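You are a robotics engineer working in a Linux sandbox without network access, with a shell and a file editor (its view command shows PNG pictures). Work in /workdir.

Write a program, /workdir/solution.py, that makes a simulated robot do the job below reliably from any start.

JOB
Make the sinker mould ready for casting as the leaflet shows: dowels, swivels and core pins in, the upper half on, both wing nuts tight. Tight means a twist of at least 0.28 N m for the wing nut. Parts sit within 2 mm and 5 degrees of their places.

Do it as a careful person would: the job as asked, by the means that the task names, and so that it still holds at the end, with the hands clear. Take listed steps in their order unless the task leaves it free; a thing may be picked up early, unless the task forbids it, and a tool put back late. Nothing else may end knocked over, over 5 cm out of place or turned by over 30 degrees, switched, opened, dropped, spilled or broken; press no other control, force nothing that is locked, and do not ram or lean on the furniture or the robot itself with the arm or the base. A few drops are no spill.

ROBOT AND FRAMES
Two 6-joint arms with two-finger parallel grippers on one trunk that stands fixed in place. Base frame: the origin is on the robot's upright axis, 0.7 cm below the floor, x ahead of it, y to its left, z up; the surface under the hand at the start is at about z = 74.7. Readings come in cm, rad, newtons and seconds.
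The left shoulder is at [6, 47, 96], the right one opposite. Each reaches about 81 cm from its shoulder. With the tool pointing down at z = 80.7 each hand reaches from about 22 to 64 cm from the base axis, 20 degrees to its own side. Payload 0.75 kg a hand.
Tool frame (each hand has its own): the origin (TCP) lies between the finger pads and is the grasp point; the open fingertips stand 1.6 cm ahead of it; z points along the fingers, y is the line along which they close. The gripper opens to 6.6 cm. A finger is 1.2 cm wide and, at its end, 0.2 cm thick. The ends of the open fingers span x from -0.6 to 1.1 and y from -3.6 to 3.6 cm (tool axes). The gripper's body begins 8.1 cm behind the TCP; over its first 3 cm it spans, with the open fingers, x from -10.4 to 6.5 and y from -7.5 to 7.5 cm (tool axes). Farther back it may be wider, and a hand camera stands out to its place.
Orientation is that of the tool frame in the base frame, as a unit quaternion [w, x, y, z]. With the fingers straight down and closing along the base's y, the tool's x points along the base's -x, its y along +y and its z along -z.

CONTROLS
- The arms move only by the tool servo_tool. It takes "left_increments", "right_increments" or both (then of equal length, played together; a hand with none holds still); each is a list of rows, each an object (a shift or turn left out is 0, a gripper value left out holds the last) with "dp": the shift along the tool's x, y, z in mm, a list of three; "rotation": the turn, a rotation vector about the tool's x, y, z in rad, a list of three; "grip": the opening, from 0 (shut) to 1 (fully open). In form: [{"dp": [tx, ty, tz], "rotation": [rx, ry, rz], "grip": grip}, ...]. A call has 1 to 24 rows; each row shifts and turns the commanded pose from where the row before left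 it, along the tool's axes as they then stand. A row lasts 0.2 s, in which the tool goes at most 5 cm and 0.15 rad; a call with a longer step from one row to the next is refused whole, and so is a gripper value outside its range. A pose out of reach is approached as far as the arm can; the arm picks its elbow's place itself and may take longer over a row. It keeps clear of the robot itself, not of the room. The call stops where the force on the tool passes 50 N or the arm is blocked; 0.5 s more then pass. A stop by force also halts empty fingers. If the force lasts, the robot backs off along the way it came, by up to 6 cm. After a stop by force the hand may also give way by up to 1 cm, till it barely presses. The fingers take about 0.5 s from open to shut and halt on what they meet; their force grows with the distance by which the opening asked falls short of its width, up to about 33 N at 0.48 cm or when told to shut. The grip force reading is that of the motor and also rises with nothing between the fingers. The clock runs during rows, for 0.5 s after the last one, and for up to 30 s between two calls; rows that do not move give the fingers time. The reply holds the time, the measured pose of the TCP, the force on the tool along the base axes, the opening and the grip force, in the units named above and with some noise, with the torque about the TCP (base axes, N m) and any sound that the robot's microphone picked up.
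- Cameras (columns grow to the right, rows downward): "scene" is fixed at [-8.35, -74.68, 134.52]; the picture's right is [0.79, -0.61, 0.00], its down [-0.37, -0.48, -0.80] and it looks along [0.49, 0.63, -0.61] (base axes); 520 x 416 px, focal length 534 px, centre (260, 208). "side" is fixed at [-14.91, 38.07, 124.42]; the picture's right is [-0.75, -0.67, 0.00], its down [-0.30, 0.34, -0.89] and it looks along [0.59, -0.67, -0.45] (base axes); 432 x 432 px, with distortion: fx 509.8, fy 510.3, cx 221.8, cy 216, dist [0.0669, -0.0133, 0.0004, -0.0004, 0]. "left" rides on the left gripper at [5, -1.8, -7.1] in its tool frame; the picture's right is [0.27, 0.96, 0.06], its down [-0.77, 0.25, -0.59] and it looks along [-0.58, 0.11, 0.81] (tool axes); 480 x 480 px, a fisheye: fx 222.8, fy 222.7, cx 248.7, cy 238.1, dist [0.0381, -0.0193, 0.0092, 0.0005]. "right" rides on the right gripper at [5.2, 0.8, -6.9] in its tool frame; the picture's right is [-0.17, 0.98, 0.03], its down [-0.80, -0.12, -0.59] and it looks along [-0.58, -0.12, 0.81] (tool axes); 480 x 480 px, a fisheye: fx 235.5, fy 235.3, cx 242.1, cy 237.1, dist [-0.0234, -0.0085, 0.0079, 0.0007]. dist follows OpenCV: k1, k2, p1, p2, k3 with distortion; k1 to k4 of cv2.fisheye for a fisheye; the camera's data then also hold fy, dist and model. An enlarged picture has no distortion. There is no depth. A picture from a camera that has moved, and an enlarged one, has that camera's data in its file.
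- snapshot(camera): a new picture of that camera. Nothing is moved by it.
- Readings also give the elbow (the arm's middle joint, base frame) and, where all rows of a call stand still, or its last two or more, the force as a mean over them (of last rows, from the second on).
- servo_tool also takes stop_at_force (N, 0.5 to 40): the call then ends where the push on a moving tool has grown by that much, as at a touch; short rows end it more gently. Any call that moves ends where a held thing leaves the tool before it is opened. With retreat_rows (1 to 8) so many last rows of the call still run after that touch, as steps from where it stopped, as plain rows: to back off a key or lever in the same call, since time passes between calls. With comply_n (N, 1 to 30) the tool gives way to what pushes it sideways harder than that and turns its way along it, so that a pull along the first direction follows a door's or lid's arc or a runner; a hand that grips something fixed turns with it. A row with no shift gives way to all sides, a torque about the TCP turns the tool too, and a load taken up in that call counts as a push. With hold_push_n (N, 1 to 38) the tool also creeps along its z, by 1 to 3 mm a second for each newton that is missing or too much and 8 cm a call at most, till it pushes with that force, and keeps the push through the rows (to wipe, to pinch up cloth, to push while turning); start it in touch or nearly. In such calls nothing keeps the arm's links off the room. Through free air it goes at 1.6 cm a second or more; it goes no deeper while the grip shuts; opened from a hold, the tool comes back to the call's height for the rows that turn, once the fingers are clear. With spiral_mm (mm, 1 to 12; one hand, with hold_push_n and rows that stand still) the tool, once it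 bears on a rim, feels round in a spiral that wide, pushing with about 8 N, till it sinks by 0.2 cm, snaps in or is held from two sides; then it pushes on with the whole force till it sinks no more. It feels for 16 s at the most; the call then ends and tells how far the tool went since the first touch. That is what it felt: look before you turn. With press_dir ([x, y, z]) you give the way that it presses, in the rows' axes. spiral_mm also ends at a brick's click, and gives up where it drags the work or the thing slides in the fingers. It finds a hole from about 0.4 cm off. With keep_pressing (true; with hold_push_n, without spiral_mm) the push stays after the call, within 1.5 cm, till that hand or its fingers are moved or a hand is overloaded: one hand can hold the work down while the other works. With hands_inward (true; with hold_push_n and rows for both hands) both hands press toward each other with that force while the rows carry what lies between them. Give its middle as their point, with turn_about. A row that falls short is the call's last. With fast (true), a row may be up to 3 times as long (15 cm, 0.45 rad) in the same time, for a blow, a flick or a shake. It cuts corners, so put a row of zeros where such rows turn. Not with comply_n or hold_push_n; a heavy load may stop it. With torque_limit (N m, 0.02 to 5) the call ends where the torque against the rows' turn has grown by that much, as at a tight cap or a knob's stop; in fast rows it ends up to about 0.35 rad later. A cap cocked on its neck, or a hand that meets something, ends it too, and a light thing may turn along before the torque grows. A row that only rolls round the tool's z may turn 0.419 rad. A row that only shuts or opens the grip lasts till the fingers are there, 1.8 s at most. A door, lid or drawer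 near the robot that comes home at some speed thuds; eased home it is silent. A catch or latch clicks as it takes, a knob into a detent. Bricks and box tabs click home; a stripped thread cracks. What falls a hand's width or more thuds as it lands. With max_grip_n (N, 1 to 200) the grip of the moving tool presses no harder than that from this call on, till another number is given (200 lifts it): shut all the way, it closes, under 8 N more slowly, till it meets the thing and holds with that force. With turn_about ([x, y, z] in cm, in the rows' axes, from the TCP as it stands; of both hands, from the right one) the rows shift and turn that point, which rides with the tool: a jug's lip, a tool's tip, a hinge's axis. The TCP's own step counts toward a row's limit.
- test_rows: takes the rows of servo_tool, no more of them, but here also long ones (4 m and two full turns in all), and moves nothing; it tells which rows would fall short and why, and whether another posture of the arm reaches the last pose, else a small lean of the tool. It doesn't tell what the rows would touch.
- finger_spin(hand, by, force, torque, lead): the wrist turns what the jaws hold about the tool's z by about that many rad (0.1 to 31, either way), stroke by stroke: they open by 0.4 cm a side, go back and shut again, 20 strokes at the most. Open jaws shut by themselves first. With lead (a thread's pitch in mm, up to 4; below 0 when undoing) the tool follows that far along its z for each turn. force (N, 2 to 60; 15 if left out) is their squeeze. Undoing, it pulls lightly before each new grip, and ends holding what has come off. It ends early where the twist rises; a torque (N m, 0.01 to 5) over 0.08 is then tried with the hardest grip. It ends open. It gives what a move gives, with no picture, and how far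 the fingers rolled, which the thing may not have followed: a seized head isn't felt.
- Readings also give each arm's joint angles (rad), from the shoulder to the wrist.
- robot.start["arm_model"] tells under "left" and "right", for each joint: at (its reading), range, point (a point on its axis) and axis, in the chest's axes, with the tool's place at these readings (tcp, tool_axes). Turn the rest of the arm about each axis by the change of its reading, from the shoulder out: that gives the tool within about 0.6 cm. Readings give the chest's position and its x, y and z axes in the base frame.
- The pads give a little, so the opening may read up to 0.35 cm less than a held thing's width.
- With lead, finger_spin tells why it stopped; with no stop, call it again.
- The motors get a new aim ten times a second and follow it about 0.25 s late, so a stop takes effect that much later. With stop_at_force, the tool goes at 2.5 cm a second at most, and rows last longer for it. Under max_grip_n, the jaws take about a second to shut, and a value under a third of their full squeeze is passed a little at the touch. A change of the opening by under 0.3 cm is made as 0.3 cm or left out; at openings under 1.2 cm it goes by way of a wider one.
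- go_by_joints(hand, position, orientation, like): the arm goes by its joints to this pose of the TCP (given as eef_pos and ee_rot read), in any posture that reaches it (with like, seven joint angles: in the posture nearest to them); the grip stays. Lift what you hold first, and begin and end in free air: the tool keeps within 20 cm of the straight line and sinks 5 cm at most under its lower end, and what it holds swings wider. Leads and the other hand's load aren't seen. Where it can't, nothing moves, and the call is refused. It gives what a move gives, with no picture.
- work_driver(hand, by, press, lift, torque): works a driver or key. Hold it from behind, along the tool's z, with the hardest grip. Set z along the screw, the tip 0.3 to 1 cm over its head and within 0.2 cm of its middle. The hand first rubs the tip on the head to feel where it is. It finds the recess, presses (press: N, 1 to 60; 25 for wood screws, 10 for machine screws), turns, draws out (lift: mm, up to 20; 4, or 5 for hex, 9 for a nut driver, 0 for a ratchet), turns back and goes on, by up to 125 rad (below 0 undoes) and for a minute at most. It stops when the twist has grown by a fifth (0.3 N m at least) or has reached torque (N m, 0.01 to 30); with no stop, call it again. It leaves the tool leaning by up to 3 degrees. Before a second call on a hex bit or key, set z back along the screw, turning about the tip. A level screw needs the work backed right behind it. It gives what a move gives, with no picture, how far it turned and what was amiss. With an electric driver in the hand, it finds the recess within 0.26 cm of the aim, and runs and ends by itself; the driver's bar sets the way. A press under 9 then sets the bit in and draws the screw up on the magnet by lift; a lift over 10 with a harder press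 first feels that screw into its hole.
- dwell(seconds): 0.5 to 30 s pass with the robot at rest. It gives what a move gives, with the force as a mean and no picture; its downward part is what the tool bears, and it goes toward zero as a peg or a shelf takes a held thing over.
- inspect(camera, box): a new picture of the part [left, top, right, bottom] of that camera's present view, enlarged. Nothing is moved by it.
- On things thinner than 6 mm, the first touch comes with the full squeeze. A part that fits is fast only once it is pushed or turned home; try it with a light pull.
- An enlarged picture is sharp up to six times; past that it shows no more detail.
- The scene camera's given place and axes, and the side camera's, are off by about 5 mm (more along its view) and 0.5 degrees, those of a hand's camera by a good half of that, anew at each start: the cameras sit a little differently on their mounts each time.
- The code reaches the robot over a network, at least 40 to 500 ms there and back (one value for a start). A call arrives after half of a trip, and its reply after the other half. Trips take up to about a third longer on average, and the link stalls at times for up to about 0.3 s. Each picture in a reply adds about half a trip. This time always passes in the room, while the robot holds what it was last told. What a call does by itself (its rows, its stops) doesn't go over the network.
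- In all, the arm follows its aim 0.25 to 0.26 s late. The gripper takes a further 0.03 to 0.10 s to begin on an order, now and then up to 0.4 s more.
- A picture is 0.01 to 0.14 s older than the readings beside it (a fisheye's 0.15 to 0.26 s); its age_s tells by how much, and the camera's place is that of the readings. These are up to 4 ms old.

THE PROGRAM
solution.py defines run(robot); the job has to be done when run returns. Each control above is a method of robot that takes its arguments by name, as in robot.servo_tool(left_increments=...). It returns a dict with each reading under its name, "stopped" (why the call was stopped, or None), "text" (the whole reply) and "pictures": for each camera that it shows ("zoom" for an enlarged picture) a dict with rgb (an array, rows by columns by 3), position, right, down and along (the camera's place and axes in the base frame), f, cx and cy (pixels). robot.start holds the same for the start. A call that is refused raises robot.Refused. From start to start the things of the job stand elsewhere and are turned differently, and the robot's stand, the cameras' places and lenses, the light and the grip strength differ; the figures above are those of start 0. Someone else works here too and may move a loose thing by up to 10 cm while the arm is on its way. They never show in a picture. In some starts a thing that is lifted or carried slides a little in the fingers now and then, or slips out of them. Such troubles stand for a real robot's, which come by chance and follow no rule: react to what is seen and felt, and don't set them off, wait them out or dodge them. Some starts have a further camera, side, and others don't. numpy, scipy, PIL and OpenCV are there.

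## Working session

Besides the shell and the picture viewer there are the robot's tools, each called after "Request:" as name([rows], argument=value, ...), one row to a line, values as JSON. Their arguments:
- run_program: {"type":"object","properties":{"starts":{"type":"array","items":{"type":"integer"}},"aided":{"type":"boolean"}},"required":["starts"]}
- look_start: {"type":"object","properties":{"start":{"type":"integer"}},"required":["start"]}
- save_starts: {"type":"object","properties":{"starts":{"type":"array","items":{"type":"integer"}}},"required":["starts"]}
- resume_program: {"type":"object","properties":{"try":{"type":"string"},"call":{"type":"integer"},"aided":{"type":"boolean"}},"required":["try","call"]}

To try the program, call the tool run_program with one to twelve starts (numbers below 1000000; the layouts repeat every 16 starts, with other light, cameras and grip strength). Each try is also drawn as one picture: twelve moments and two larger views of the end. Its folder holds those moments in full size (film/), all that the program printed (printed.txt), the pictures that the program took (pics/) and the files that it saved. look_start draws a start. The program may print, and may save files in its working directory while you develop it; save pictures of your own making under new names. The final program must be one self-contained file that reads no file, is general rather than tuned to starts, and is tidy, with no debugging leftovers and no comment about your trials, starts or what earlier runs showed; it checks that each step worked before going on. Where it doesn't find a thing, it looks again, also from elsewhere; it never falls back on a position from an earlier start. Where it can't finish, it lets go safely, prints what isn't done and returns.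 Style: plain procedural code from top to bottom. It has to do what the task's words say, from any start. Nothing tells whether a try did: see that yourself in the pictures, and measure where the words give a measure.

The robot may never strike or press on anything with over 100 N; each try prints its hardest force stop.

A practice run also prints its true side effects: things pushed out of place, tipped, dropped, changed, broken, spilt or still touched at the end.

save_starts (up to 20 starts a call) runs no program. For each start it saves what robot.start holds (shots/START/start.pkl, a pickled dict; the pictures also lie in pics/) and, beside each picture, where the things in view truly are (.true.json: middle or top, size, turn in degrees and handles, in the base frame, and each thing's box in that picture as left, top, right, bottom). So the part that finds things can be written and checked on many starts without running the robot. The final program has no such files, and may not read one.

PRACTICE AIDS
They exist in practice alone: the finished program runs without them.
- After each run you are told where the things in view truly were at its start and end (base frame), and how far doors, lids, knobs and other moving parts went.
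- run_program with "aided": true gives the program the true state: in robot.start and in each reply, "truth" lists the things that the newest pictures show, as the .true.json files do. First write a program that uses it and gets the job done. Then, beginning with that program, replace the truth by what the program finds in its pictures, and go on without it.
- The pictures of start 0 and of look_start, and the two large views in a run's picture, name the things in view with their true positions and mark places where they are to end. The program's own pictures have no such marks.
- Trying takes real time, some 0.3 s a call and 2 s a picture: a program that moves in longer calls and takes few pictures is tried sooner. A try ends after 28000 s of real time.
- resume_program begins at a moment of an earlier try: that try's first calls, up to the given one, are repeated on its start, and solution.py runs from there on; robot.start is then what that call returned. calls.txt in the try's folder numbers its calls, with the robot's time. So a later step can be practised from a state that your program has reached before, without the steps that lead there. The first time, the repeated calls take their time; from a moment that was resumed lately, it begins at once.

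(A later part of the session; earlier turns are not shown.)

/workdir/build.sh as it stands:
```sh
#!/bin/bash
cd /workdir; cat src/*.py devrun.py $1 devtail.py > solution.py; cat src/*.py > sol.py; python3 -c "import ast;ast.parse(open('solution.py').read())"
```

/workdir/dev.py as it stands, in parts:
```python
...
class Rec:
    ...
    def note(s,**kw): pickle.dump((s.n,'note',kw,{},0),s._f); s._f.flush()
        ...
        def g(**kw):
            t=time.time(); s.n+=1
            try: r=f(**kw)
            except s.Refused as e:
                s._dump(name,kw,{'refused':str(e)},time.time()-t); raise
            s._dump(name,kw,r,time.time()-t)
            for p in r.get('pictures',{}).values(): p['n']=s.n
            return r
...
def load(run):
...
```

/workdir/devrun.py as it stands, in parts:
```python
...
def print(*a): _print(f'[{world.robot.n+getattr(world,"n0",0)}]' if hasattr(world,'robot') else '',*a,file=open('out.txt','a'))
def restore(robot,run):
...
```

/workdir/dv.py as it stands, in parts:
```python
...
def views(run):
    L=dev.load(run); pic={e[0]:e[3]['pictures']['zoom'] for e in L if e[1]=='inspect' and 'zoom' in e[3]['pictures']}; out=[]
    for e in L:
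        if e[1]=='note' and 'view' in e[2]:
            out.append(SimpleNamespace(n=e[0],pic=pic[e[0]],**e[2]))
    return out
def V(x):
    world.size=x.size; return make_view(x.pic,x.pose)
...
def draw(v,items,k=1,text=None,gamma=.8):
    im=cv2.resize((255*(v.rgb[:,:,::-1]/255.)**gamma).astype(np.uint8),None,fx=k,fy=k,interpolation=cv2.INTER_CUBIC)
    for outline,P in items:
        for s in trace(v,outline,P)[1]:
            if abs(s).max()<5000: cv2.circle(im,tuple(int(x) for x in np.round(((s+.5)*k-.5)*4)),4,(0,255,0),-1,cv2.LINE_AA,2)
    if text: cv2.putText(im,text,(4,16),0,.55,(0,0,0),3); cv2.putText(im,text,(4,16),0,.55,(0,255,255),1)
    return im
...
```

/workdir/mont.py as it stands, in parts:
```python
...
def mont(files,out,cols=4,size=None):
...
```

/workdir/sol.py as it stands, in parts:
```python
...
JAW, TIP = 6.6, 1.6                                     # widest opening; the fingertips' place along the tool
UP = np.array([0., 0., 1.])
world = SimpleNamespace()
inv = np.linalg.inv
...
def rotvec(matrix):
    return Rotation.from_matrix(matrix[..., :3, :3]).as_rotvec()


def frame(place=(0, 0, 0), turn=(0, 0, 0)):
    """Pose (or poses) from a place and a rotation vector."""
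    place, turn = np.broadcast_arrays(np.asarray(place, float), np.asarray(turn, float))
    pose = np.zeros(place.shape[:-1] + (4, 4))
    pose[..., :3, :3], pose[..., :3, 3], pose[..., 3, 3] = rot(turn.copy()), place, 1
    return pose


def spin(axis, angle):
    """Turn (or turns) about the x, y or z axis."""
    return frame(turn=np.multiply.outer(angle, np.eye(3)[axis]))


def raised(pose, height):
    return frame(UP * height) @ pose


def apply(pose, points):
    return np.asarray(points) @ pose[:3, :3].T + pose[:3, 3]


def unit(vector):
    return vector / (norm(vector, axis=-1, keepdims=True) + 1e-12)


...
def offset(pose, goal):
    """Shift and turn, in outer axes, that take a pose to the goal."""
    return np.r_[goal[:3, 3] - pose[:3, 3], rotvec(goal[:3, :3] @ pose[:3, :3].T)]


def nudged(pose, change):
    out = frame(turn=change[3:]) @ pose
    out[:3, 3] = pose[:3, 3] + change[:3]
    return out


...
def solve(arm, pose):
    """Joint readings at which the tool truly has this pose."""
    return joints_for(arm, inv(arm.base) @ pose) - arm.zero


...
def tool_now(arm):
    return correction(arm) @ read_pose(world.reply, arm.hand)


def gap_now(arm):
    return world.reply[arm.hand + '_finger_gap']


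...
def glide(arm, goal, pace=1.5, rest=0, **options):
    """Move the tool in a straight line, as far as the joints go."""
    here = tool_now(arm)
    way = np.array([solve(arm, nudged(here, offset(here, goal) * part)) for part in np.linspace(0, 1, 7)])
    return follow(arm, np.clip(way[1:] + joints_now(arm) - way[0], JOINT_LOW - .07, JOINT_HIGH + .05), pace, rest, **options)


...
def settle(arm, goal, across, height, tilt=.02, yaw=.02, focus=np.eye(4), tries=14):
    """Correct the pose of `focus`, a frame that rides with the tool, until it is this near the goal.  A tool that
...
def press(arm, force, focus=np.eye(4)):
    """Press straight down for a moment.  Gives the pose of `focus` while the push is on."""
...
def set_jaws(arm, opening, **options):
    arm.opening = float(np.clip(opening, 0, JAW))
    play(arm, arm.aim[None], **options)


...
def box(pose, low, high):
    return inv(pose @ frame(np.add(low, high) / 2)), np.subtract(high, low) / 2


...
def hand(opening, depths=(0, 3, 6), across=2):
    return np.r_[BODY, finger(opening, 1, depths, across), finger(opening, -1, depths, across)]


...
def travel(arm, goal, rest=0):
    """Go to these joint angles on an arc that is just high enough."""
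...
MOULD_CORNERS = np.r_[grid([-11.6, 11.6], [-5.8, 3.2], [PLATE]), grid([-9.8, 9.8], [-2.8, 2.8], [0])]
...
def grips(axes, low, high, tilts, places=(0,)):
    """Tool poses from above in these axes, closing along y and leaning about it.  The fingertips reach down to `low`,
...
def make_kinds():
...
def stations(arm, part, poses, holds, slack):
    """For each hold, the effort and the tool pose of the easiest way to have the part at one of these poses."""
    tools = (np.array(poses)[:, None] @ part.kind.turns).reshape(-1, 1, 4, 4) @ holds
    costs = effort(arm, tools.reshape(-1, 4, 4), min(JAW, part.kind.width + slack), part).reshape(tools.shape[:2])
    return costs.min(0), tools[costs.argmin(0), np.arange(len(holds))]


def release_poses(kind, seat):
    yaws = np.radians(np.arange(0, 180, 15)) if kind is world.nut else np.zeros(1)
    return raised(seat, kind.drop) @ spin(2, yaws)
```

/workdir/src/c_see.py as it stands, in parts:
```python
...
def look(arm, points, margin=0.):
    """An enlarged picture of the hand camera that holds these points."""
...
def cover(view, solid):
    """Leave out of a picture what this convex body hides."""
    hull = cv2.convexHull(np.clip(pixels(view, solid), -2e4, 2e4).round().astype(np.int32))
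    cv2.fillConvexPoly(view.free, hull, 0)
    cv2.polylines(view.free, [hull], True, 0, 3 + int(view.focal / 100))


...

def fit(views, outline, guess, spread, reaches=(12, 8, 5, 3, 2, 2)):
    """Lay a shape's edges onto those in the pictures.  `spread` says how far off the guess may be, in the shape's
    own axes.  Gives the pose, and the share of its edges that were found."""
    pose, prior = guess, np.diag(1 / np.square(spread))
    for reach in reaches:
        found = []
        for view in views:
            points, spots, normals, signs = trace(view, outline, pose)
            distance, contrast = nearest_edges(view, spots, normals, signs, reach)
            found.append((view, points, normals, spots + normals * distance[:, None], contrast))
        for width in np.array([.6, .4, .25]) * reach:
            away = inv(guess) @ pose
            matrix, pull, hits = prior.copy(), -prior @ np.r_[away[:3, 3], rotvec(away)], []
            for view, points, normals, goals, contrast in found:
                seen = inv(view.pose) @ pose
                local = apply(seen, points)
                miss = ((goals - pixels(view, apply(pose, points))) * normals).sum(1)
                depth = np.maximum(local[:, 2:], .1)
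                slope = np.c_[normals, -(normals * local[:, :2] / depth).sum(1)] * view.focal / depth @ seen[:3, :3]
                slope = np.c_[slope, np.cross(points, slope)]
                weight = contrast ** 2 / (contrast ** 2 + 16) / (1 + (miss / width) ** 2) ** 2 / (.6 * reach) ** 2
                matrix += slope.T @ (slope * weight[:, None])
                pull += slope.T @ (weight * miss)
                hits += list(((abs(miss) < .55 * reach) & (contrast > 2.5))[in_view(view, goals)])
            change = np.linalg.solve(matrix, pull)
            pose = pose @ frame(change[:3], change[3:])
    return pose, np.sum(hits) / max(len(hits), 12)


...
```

View /workdir/tmp/a.png

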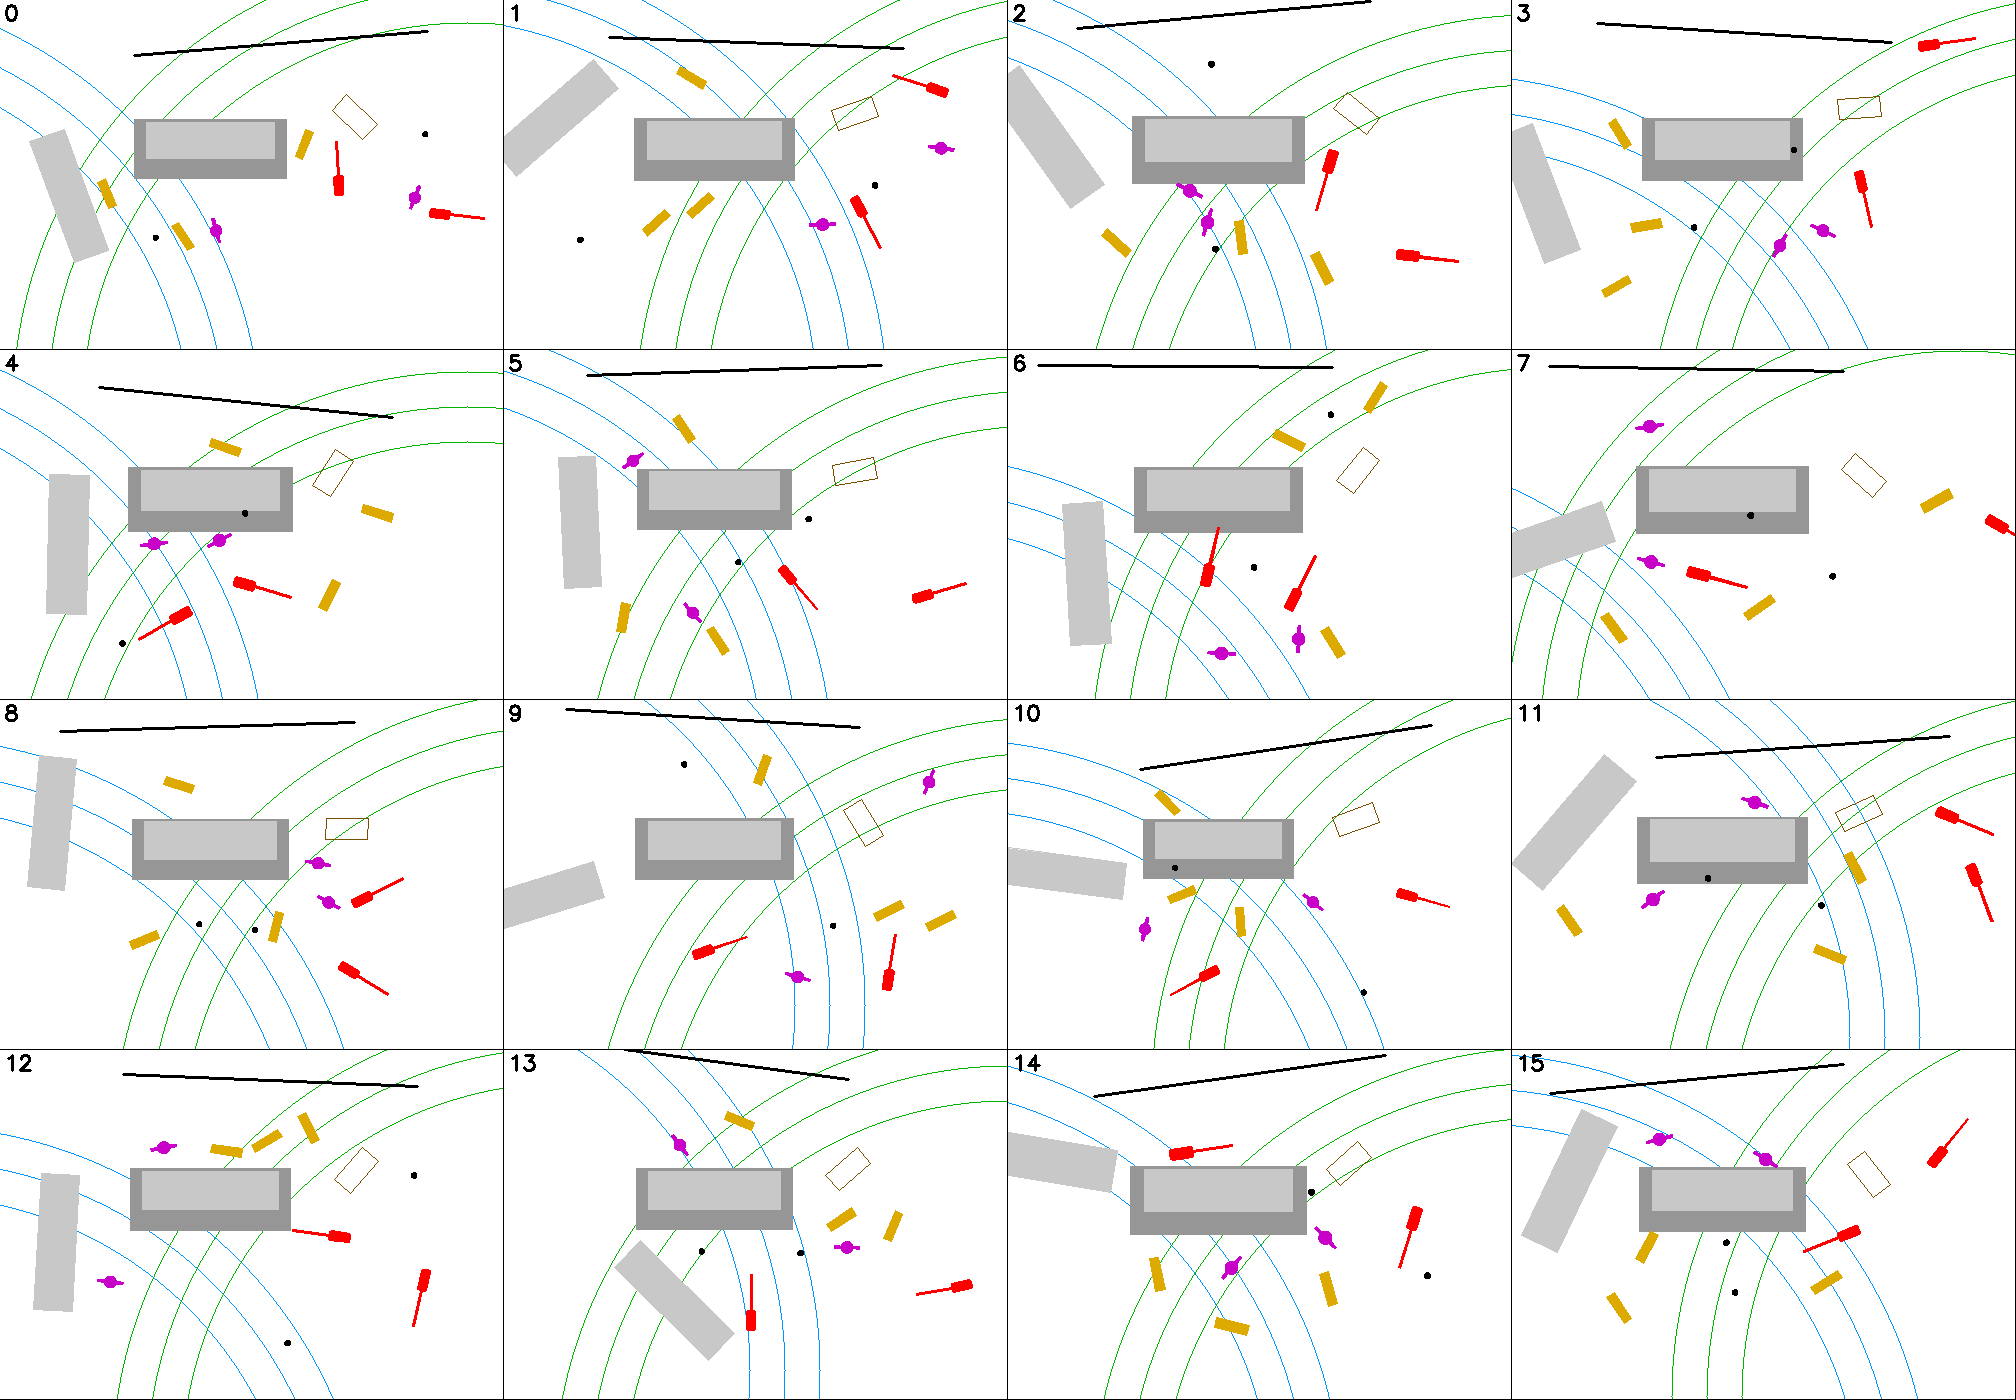

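```bash
cd /workdir && python3 - <<'E'
s=open('src/c_see.py').read()
s=s.replace('''def fit(views, outline, guess, spread, reaches=(12, 8, 5, 3, 2, 2)):
    """Lay a shape's edges onto those in the pictures.  `spread` says how far off the guess may be, in the shape's
    own axes.  Gives the pose, and the share of its edges that were found."""
    pose, prior = guess, np.diag(1 / np.square(spread))
''','''def fit(views, outline, guess, spread, reaches=(12, 8, 5, 3, 3), axes=np.eye(4)):
    """Lay a shape's edges onto those in the pictures.  `spread` says how far off the guess may be, along and about
    the axes.  Gives the pose, and the share of its edges that were found."""
    root = np.kron(np.eye(2), axes[:3, :3].T @ guess[:3, :3]) / np.array(spread)[:, None]
    pose, prior = guess, root.T @ root
''')
open('src/c_see.py','w').write(s)
E
cat > src/h_hands.py <<'E'
# ---------------------------------------------------------------- taking a part and bringing it somewhere

def corners(kind, pose, margin=0.):
    points = np.vstack(kind.solids)
    return apply(pose, points + margin * unit(points - points.mean(0)))


def turned_in_place(pose, degrees):
    return np.array([nudged(pose, np.r_[0, 0, 0, UP * angle]) for angle in np.radians(degrees)])


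def backed(tool, distance):
    """The tool pose drawn back upward, in the plane of its pads."""
    return frame(unit(UP - tool[:3, 1] * tool[2, 1]) * distance) @ tool


def still_there(arm, part, radius):
    """Look at a part where it should lie, and note its exact pose."""
    view = look(arm, corners(part.kind, part.pose, radius))
    pose, share = spot(view, part.kind.outline, turned_in_place(part.pose, [0, -5, 5]), radius, .08, [1, 1, .1, .02, .02, .2])
    print(' seen', part.kind.name, offset(part.pose, pose), round(share, 2))  #DEV
    if share > .55:
        part.pose = pose
    return share > .55


def pick(arm, part, tool, hold):
    kind, relation = part.kind, inv(part.pose) @ tool
    arm.opening = JAW
    travel(arm, solve(arm, backed(tool, 5)), 1)
    if not still_there(arm, part, 1.5):
        return None
    glide(arm, backed(part.pose @ relation, 2.2), rest=1)
    if not still_there(arm, part, .6):
        return None
    arm.opening, tool = min(JAW, kind.width + 1), part.pose @ relation
    settle(arm, backed(tool, 2), .2, .4, .03, .03)
    glide(arm, backed(tool, .15), 1)
    settle(arm, tool, .08, .07)
    error = inv(tool) @ tool_now(arm)
    set_jaws(arm, 0)
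    print(' gripped', gap_now(arm), kind.width, error[:3, 3], offset(tool, tool_now(arm)))  #DEV
    focus = inv(hold @ frame(error[:3, 3] * [1, 0, 1], rotvec(error) * [0, 1, 0]))
    arm.load = corners(kind, focus)
    glide(arm, backed(tool, 4))
    return focus


def in_hand(arm, kind, focus):
    """Look how the part sits in the fingers."""
    tool = tool_now(arm)
    view = look(arm, corners(kind, tool @ focus, .5))
    pose, share = fit([view], kind.outline, tool @ focus, [.15, .05, .1, .1, .15, .1], (16, 12, 8, 5, 3, 3), tool)
    print(' held', offset(focus, inv(tool) @ pose), round(share, 2), gap_now(arm))  #DEV
    return inv(tool) @ pose


def mould_here(arm, kind, focus):
    """Where the mould shows from the arm's present posture."""
    view = look(arm, MOULD_CORNERS[4:] * world.size)
    for solid in kind.solids:
        cover(view, apply(tool_now(arm) @ focus, solid))
    pose, share = fit([view], mould_outline, np.eye(4), [.15, .15, .1, .005, .005, .005], (8, 5, 3, 2, 2))
    print(' mould', offset(np.eye(4), pose), round(share, 2))  #DEV
    return pose if share > .5 else np.eye(4)


E
cat >> devrun.py <<'E'
def dev_parts():
    make_kinds(); P,parts,_=_pk.load(open('/workdir/layouts.pkl','rb'))[world.layout]
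    world.leaflet=[box(P@spin(0,1.1),[-21,0,-15],[21,29.7,0])]
    world.parts=[SimpleNamespace(kind=[k for k in world.kinds if k.name==n][0],pose=Q) for n,Q in parts]
def dev_plan(p,seat):
    r=[];k=p.kind
    for a in world.arms:
        c1,T1=stations(a,p,[p.pose],k.grips,.9); c2,T2=stations(a,p,release_poses(k,seat),k.grips,.5); c=c1+c2+k.costs; g=c.argmin(); r.append((c[g],a,T1[g],k.grips[g],T2[g]))
    return min(r,key=lambda x:x[0])[1:]
_fit=fit
def fit(views,outline,*a,**k):
    r=_fit(views,outline,*a,**k)
    if _sys._getframe(1).f_code.co_name not in ('spot','<listcomp>','<genexpr>'): world.robot.note(fit=views[-1].n,outline=outline.__name__,pose=r[0],share=r[1])
    return r
_spot=spot
def spot(view,outline,*a,**k):
    r=_spot(view,outline,*a,**k); world.robot.note(fit=view.n,outline=outline.__name__,pose=r[0],share=r[1]); return r
def F(arm): return np.r_[world.reply[arm.hand+'_wrist_force'],world.reply[arm.hand+'_moment']]
E
cat > x4.py <<'E'
def run(robot):
    restore(robot,15); dev_parts()
    ps=sorted([p for p in world.parts if p.kind is world.dowel],key=lambda p:p.pose[0,3])
    for p,seat in zip(ps,world.dowel.seats):
        arm,T1,hold,T2=dev_plan(p,seat); k=p.kind
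        focus=pick(arm,p,T1,hold); focus=in_hand(arm,k,focus)
        goal=T2@inv(hold); goal[:3,3]=seat[:3,3]*[1,1,0]; end=frame(-UP*1.5*world.size)
        travel(arm,solve(arm,raised(goal,2.5)@inv(focus@end)),1)
        focus=in_hand(arm,k,focus); goal=mould_here(arm,k,focus)@goal
        for attempt in range(5):
            glide(arm,raised(goal,.4)@inv(focus@end))
            settle(arm,raised(goal,.15),.05,.1,focus=focus@end,yaw=.1)
            if attempt==0: focus=in_hand(arm,k,focus)
            glide(arm,raised(goal,-.5)@inv(focus@end),.4)
            e=offset(goal,tool_now(arm)@focus@end); print('down',e,F(arm))
            if e[2]<-.2: break
        for d in (-.8,-1.1,-1.4,-1.7):
            glide(arm,raised(goal,d)@inv(focus@end),.4); print('in',d,offset(goal,tool_now(arm)@focus@end),F(arm),[l for l in world.reply['text'].split('\n') if 'sound' in l.lower()])
        for f in (10,20):
            print(offset(goal,press(arm,f,focus@end)))
        in_hand(arm,k,focus)
        set_jaws(arm,1.8); arm.load=np.zeros((0,3)); glide(arm,raised(tool_now(arm),4),rest=1); p.pose=seat; set_jaws(arm,JAW); still_there(arm,p,1)
E
./build.sh x4.py; cat > show.py <<'E'
"""show.py run [from [to]] : montage of looks with fitted outlines"""
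from dv import *
def show(run,lo=0,hi=9999,cols=5,size=400,only=None):
    L=dev.load(run); fits={}
    for e in L:
        if e[1]=='note' and 'fit' in e[2]: fits.setdefault(e[2]['fit'],[]).append(e[2])
    ims=[]
    for x in views(run):
        if lo<=x.n<=hi and (not only or x.by in only):
            v=V(x); f=sorted(fits.get(x.n,[]),key=lambda f:-f['share'])[:2]
            ims.append(draw(v,[(getattr(sol,g['outline']),g['pose']) for g in f if g['share']>0],text=f"{x.n} {x.hand[0]} {x.by} "+' '.join('%.2f'%g['share'] for g in f)))
    mont(ims[:20],'tmp/a.png',cols,size)
if __name__=='__main__':
    a=sys.argv; show(glob.glob('runs/'+a[1])[0],*map(int,a[2:6]),only=a[6:])
E
```

```text
(no output)
```

Request:
resume_program(try="015_start0", call=81)

```text
start 0: the program ran to its end; ended at 289 s after 102 calls; force stops 0; side effects: none; picture: runs/017_start0/film.png
truly, at the start (base frame, cm): upper mould half middle [39.0, 8.0, 75.5], turned 17.0 degrees; black dowel pin middle [32.4, -3.9, 76.1], turned -64.0 degrees; black dowel pin middle [45.1, -43.2, 76.1], turned -10.0 degrees; brass swivel middle [32.4, -8.0, 75.1], turned 121.0 degrees; brass swivel middle [39.0, 2.5, 75.1], turned -68.0 degrees; brass swivel middle [44.6, -25.8, 75.1], turned 66.0 degrees; red core pin middle [40.9, -30.7, 75.3], turned -97.0 degrees; red core pin middle [33.3, -47.1, 75.3], turned 170.0 degrees; wing nut middle [33.0, -12.7, 75.6], turned 6.0 degrees; wing nut middle [36.2, -41.1, 75.6], turned 156.0 degrees; dowel block middle [47.8, -33.5, 75.3], turned -137.0 degrees; red hook tin middle [36.9, -66.7, 75.5], turned -58.0 degrees; leaflet middle [68.4, -22.9, 87.9], turned -88.0 degrees
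truly, at the end (base frame, cm): upper mould half middle [39.0, 8.0, 75.5], turned 17.0 degrees; black dowel pin middle [48.0, -5.7, 77.9], turned -66.0 degrees; black dowel pin middle [47.4, -19.4, 77.9], turned 23.0 degrees; brass swivel middle [32.4, -8.0, 75.1], turned 121.0 degrees; brass swivel middle [39.0, 2.5, 75.1], turned -68.0 degrees; brass swivel middle [44.6, -25.8, 75.1], turned 66.0 degrees; red core pin middle [40.9, -30.7, 75.3], turned -97.0 degrees; red core pin middle [33.3, -47.1, 75.3], turned 170.0 degrees; wing nut middle [33.0, -12.7, 75.6], turned 6.0 degrees; wing nut middle [36.2, -41.1, 75.6], turned 156.0 degrees; dowel block middle [47.8, -33.5, 75.3], turned -137.0 degrees; leaflet middle [68.4, -22.9, 87.9], turned -88.0 degrees; silver thumb nut middle [42.3, 46.3, 75.6], turned -74.0 degrees; silver thumb nut middle [48.7, 45.4, 75.6], turned -74.0 degrees; washer rest middle [51.9, 60.5, 75.3], turned -93.0 degrees; boat reel frame middle [49.8, 77.9, 79.3], turned -93.0 degrees
```

```bash
cd /workdir && cat runs/017_start0/out.txt; python3 show.py 017_start0 0 999 5 360
```

```text
[0] restored /workdir/runs/015_start0/ck_81_sur.pkl
[2]  seen dowel [-0.021 -0.062  0.033  0.003  0.015 -0.115] 0.72
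[4]  seen dowel [ 0.006 -0.152  0.054 -0.006 -0.004  0.034] 0.82
[4]    settle [-0.184 -0.046 -0.133] [-0.3 -0.2  2.2] 1.0
[5]    settle [-0.157 -0.006 -0.093] [-0.6 -0.6  1.1] -0.7
[6]    settle [ 0.184 -0.061 -0.272] [-0.4 -0.4 -0.2] 1.2
[7]    settle [ 0.142 -0.044 -0.202] [-0.3 -0.4  0.3] 0.2
[8]    settle [-0.042  0.027  0.019] [-0.4 -0.2 -0.2] 0.3
[9]  gripped 0.59 0.7326033557547913 [-0.033 -0.041  0.008] [ 0.042 -0.027 -0.019  0.007  0.004  0.004]
[11]  held [-0.04   0.007 -0.008 -0.019 -0.002 -0.01 ] 0.67 0.59
[13]  held [ 0.001 -0.002 -0.001 -0.001 -0.004 -0.001] 0.58 0.59
[14]  mould [-0.011 -0.041 -0.05   0.    -0.002  0.001] 0.99
[15]    settle [ 0.264 -0.202 -0.418] [-0.4 -0.3  0.5] 1.0
[16]    settle [-0.02   0.122 -0.052] [ 0.2  0.2 -0.1] 1.7
[17]    settle [ 0.008  0.005 -0.003] [-0.   0.1  0.5] 0.4
[18]  held [-0.015  0.001 -0.003 -0.011  0.005 -0.004] 0.33 0.59
[19] down [-0.068  0.042 -0.169 -0.003  0.002 -0.001] [-4.8  -4.1   5.1   0.   -0.01 -0.03]
[20]    settle [0.013 0.019 0.294] [ 0.2  0.3 -0.2] -5.0
[21]    settle [ 0.133 -0.047 -0.167] [-0.   0.2 -0.9] 0.5
[22]    settle [0.021 0.017 0.255] [-0.2  0.3 -1. ] 5.2
[23]    settle [-0.045  0.037  0.048] [-0.   0.6 -1.3] 1.0
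[24]    settle [-0.062  0.081 -0.021] [ 0.   0.7 -1.3] 0.6
[25]    settle [-0.045  0.048  0.008] [ 0.1  0.6 -0.7] -0.5
[26]    settle [ 0.014 -0.044  0.087] [-0.2  0.5 -0.7] -0.1
[27] down [-0.002  0.02  -0.1   -0.004  0.     0.005] [ 1.4   0.7   4.2  -0.08  0.05  0.07]
[28]    settle [0.01  0.001 0.319] [ 0.2 -0.2  0.4] 0.6
[29]    settle [-0.015 -0.001  0.314] [-0.1  0.3  0.1] -3.6
[30]    settle [-0.097  0.063 -0.002] [ 0.1  0.6 -0.6] 0.0
[31]    settle [-0.067  0.027  0.035] [-0.1  0.2 -0.9] -0.4
[32]    settle [-0.031 -0.027  0.181] [ 0.1  0.1 -0.1] -0.8
[33]    settle [-0.036 -0.032  0.202] [ 0.   0.1 -0.1] -0.7
[34]    settle [-0.027 -0.021  0.131] [-0.  -0.1 -0.8] -2.5
[35]    settle [-0.024  0.108 -0.358] [ 0.6  0.2 -1. ] -1.4
[36]    settle [-0.015  0.054 -0.039] [ 0.2  0.  -0.7] 1.3
[37] down [-0.006  0.07  -0.2    0.002  0.001  0.002] [-0.2  -1.1   5.2  -0.04  0.07  0.02]
[38]    settle [-0.022 -0.005  0.339] [-0.3 -0.2 -0. ] -6.4
[39]    settle [-0.058  0.039  0.023] [-0.1  0.1 -0. ] -0.4
[40]    settle [-0.056  0.072 -0.019] [0.2 0.1 0.2] -0.2
[41]    settle [-0.047 -0.011  0.11 ] [-0.  -0.   0.2] -1.3
[42] down [-0.105  0.126  0.253  0.004  0.006 -0.005] [-3.2  -2.    0.1  -0.06  0.03  0.01]
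[43]    settle [ 0.058 -0.074 -0.4  ] [ 0.1 -0.  -0.1] -0.9
[44]    settle [-0.049 -0.04   0.257] [-0.2 -0.4  0.1] 3.5
[45]    settle [-0.054  0.068 -0.021] [ 0.3 -0.2  0.2] 0.2
[46]    settle [-0.063  0.078 -0.031] [ 0.3 -0.2  0.2] 0.1
[47]    settle [ 0.063 -0.054 -0.014] [ 0.  -0.4  0.2] 0.7
[48]    settle [-0.064  0.022  0.031] [-0.  0. -0.] -0.6
[49]    settle [-0.033 -0.034  0.128] [-0.1 -0.3  0.2] -1.6
[50] down [-0.002  0.043 -0.111  0.003 -0.     0.001] [-5.3  -6.2   3.3  -0.03  0.05 -0.05]
[51] in -0.8 [-0.014  0.094 -0.321  0.003 -0.    -0.001] [-6.7  -8.   11.5  -0.11  0.05  0.02] []
[52] in -1.1 [-0.218  0.046 -0.421 -0.001  0.015 -0.001] [-4.3  -5.5  14.4  -0.17  0.23  0.02] []
[53] in -1.4 [-0.313 -0.    -0.815 -0.001  0.007 -0.001] [-8.9  -7.9  19.8  -0.09  0.27  0.05] []
[54] in -1.7 [-0.399 -0.019 -1.508  0.005  0.005  0.008] [-5.9  -5.5  20.   -0.09  0.17  0.05] []
[55]    press [-7.265  1.74  -1.59 ] [-4.1, -5.1, 34.1]
[56] [-0.396  0.005 -1.527  0.006  0.006  0.008]
[57]    press [-7.269  1.753 -1.597] [-3.3, -3.5, 42.4]
[58] [-0.4    0.018 -1.534  0.012  0.011  0.006]
[59]  held [ 0.022  0.003  0.008  0.01  -0.015  0.004] 0.17 0.62
[60] STOP None ["right hand out of reach, approached as far as the arm can: row 1 (row 1: the arm can't take that pose from this posture; short by 0.0 cm and 0.052 rad)"]
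[63]  seen dowel [ 0.07  -0.133  0.007  0.003 -0.003  0.107] 0.38
[65]  seen dowel [ 0.009 -0.134  0.096 -0.029  0.007 -0.035] 0.91
[67]  seen dowel [-0.033  0.022  0.094  0.006 -0.002 -0.105] 0.93
[67]    settle [ 0.183 -0.112 -0.183] [ 0.3 -0.  -6.1] 1.7
[68]    settle [-0.023  0.009 -0.191] [ 0.7  0.3 -2.2] -0.2
[69]    settle [-0.013  0.009 -0.191] [ 0.8  0.4 -0.3] 0.2
[70]    settle [ 0.074 -0.061 -0.129] [-0.1 -0.1 -0.1] 0.6
[71]    settle [ 0.002 -0.044 -0.08 ] [-0.3  0.1 -0.1] -0.2
[72]    settle [-0.025  0.094  0.08 ] [-0.4  0.1  0. ] -1.0
[73]    settle [ 0.026 -0.104 -0.11 ] [-0.3  0.1  0.1] -1.2
[74]    settle [-0.013  0.025  0.05 ] [-0.5  0.1  0.1] -0.8
[75]  gripped 0.59 0.7326033557547913 [ 0.02  -0.019  0.05 ] [ 0.032 -0.204 -0.141  0.003 -0.001 -0.002]
[77]  held [-0.086  0.01  -0.02  -0.018 -0.021 -0.005] 1.0 0.59
[79]  held [-0.017  0.004 -0.002  0.009 -0.002 -0.006] 1.0 0.59
[80]  mould [ 0.032 -0.01   0.01   0.002  0.001 -0.   ] 0.96
[81]    settle [-0.201 -0.049 -0.163] [-0.2  0.1 -0.1] 1.1
[82]    settle [-0.051  0.053 -0.045] [ 0.1 -0.3  0. ] -0.5
[83]    settle [ 0.131 -0.086 -0.205] [-0.2 -0.6  0.3] -0.2
[84]    settle [ 0.1   -0.047 -0.115] [-0.2 -0.6  0.4] 0.5
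[85]    settle [ 0.068 -0.039 -0.035] [-0.2 -0.6  0.2] 0.8
[86]    settle [ 0.068 -0.039 -0.035] [-0.2 -0.6  0.2] -0.1
[87]    settle [ 0.045 -0.004 -0.015] [-0.1 -0.6  0.2] 0.2
[88]  held [ 0.035 -0.005  0.006  0.012  0.008 -0.001] 0.38 0.59
[89] down [ 0.024 -0.083 -0.301  0.002 -0.004 -0.002] [-0.9  -0.6   7.4  -0.07  0.15 -0.03]
[90] in -0.8 [-0.014  0.019 -0.42   0.    -0.003  0.004] [-6.6  -3.8  11.5  -0.2   0.2  -0.03] []
[91] in -1.1 [-0.048  0.178 -0.59   0.009  0.003  0.002] [-5.   -4.5  18.2  -0.19  0.14 -0.01] []
[92] in -1.4 [-0.1    0.303 -1.008  0.01   0.011 -0.002] [-4.5  -3.5  19.7  -0.11  0.07  0.02] []
[93] in -1.7 [-0.078  0.294 -1.489  0.008  0.001 -0.006] [-4.   -3.2  19.3  -0.03  0.02 -0.04] []
[94]    press [ 6.822  2.082 -1.534] [-1.6, -1.2, 26.4]
[95] [-0.066  0.308 -1.539  0.006  0.    -0.004]
[96]    press [ 6.838  2.119 -1.564] [-0.8, -1.7, 44.5]
[97] [-0.051  0.346 -1.569  0.008  0.001 -0.004]
[98]  held [ 0.008 -0.002  0.001  0.008  0.007  0.   ] 0.0 0.62
[102]  seen dowel [-0.038  0.53  -0.008 -0.003 -0.001  0.058] 0.45
[102] real 93 cpu 4
```

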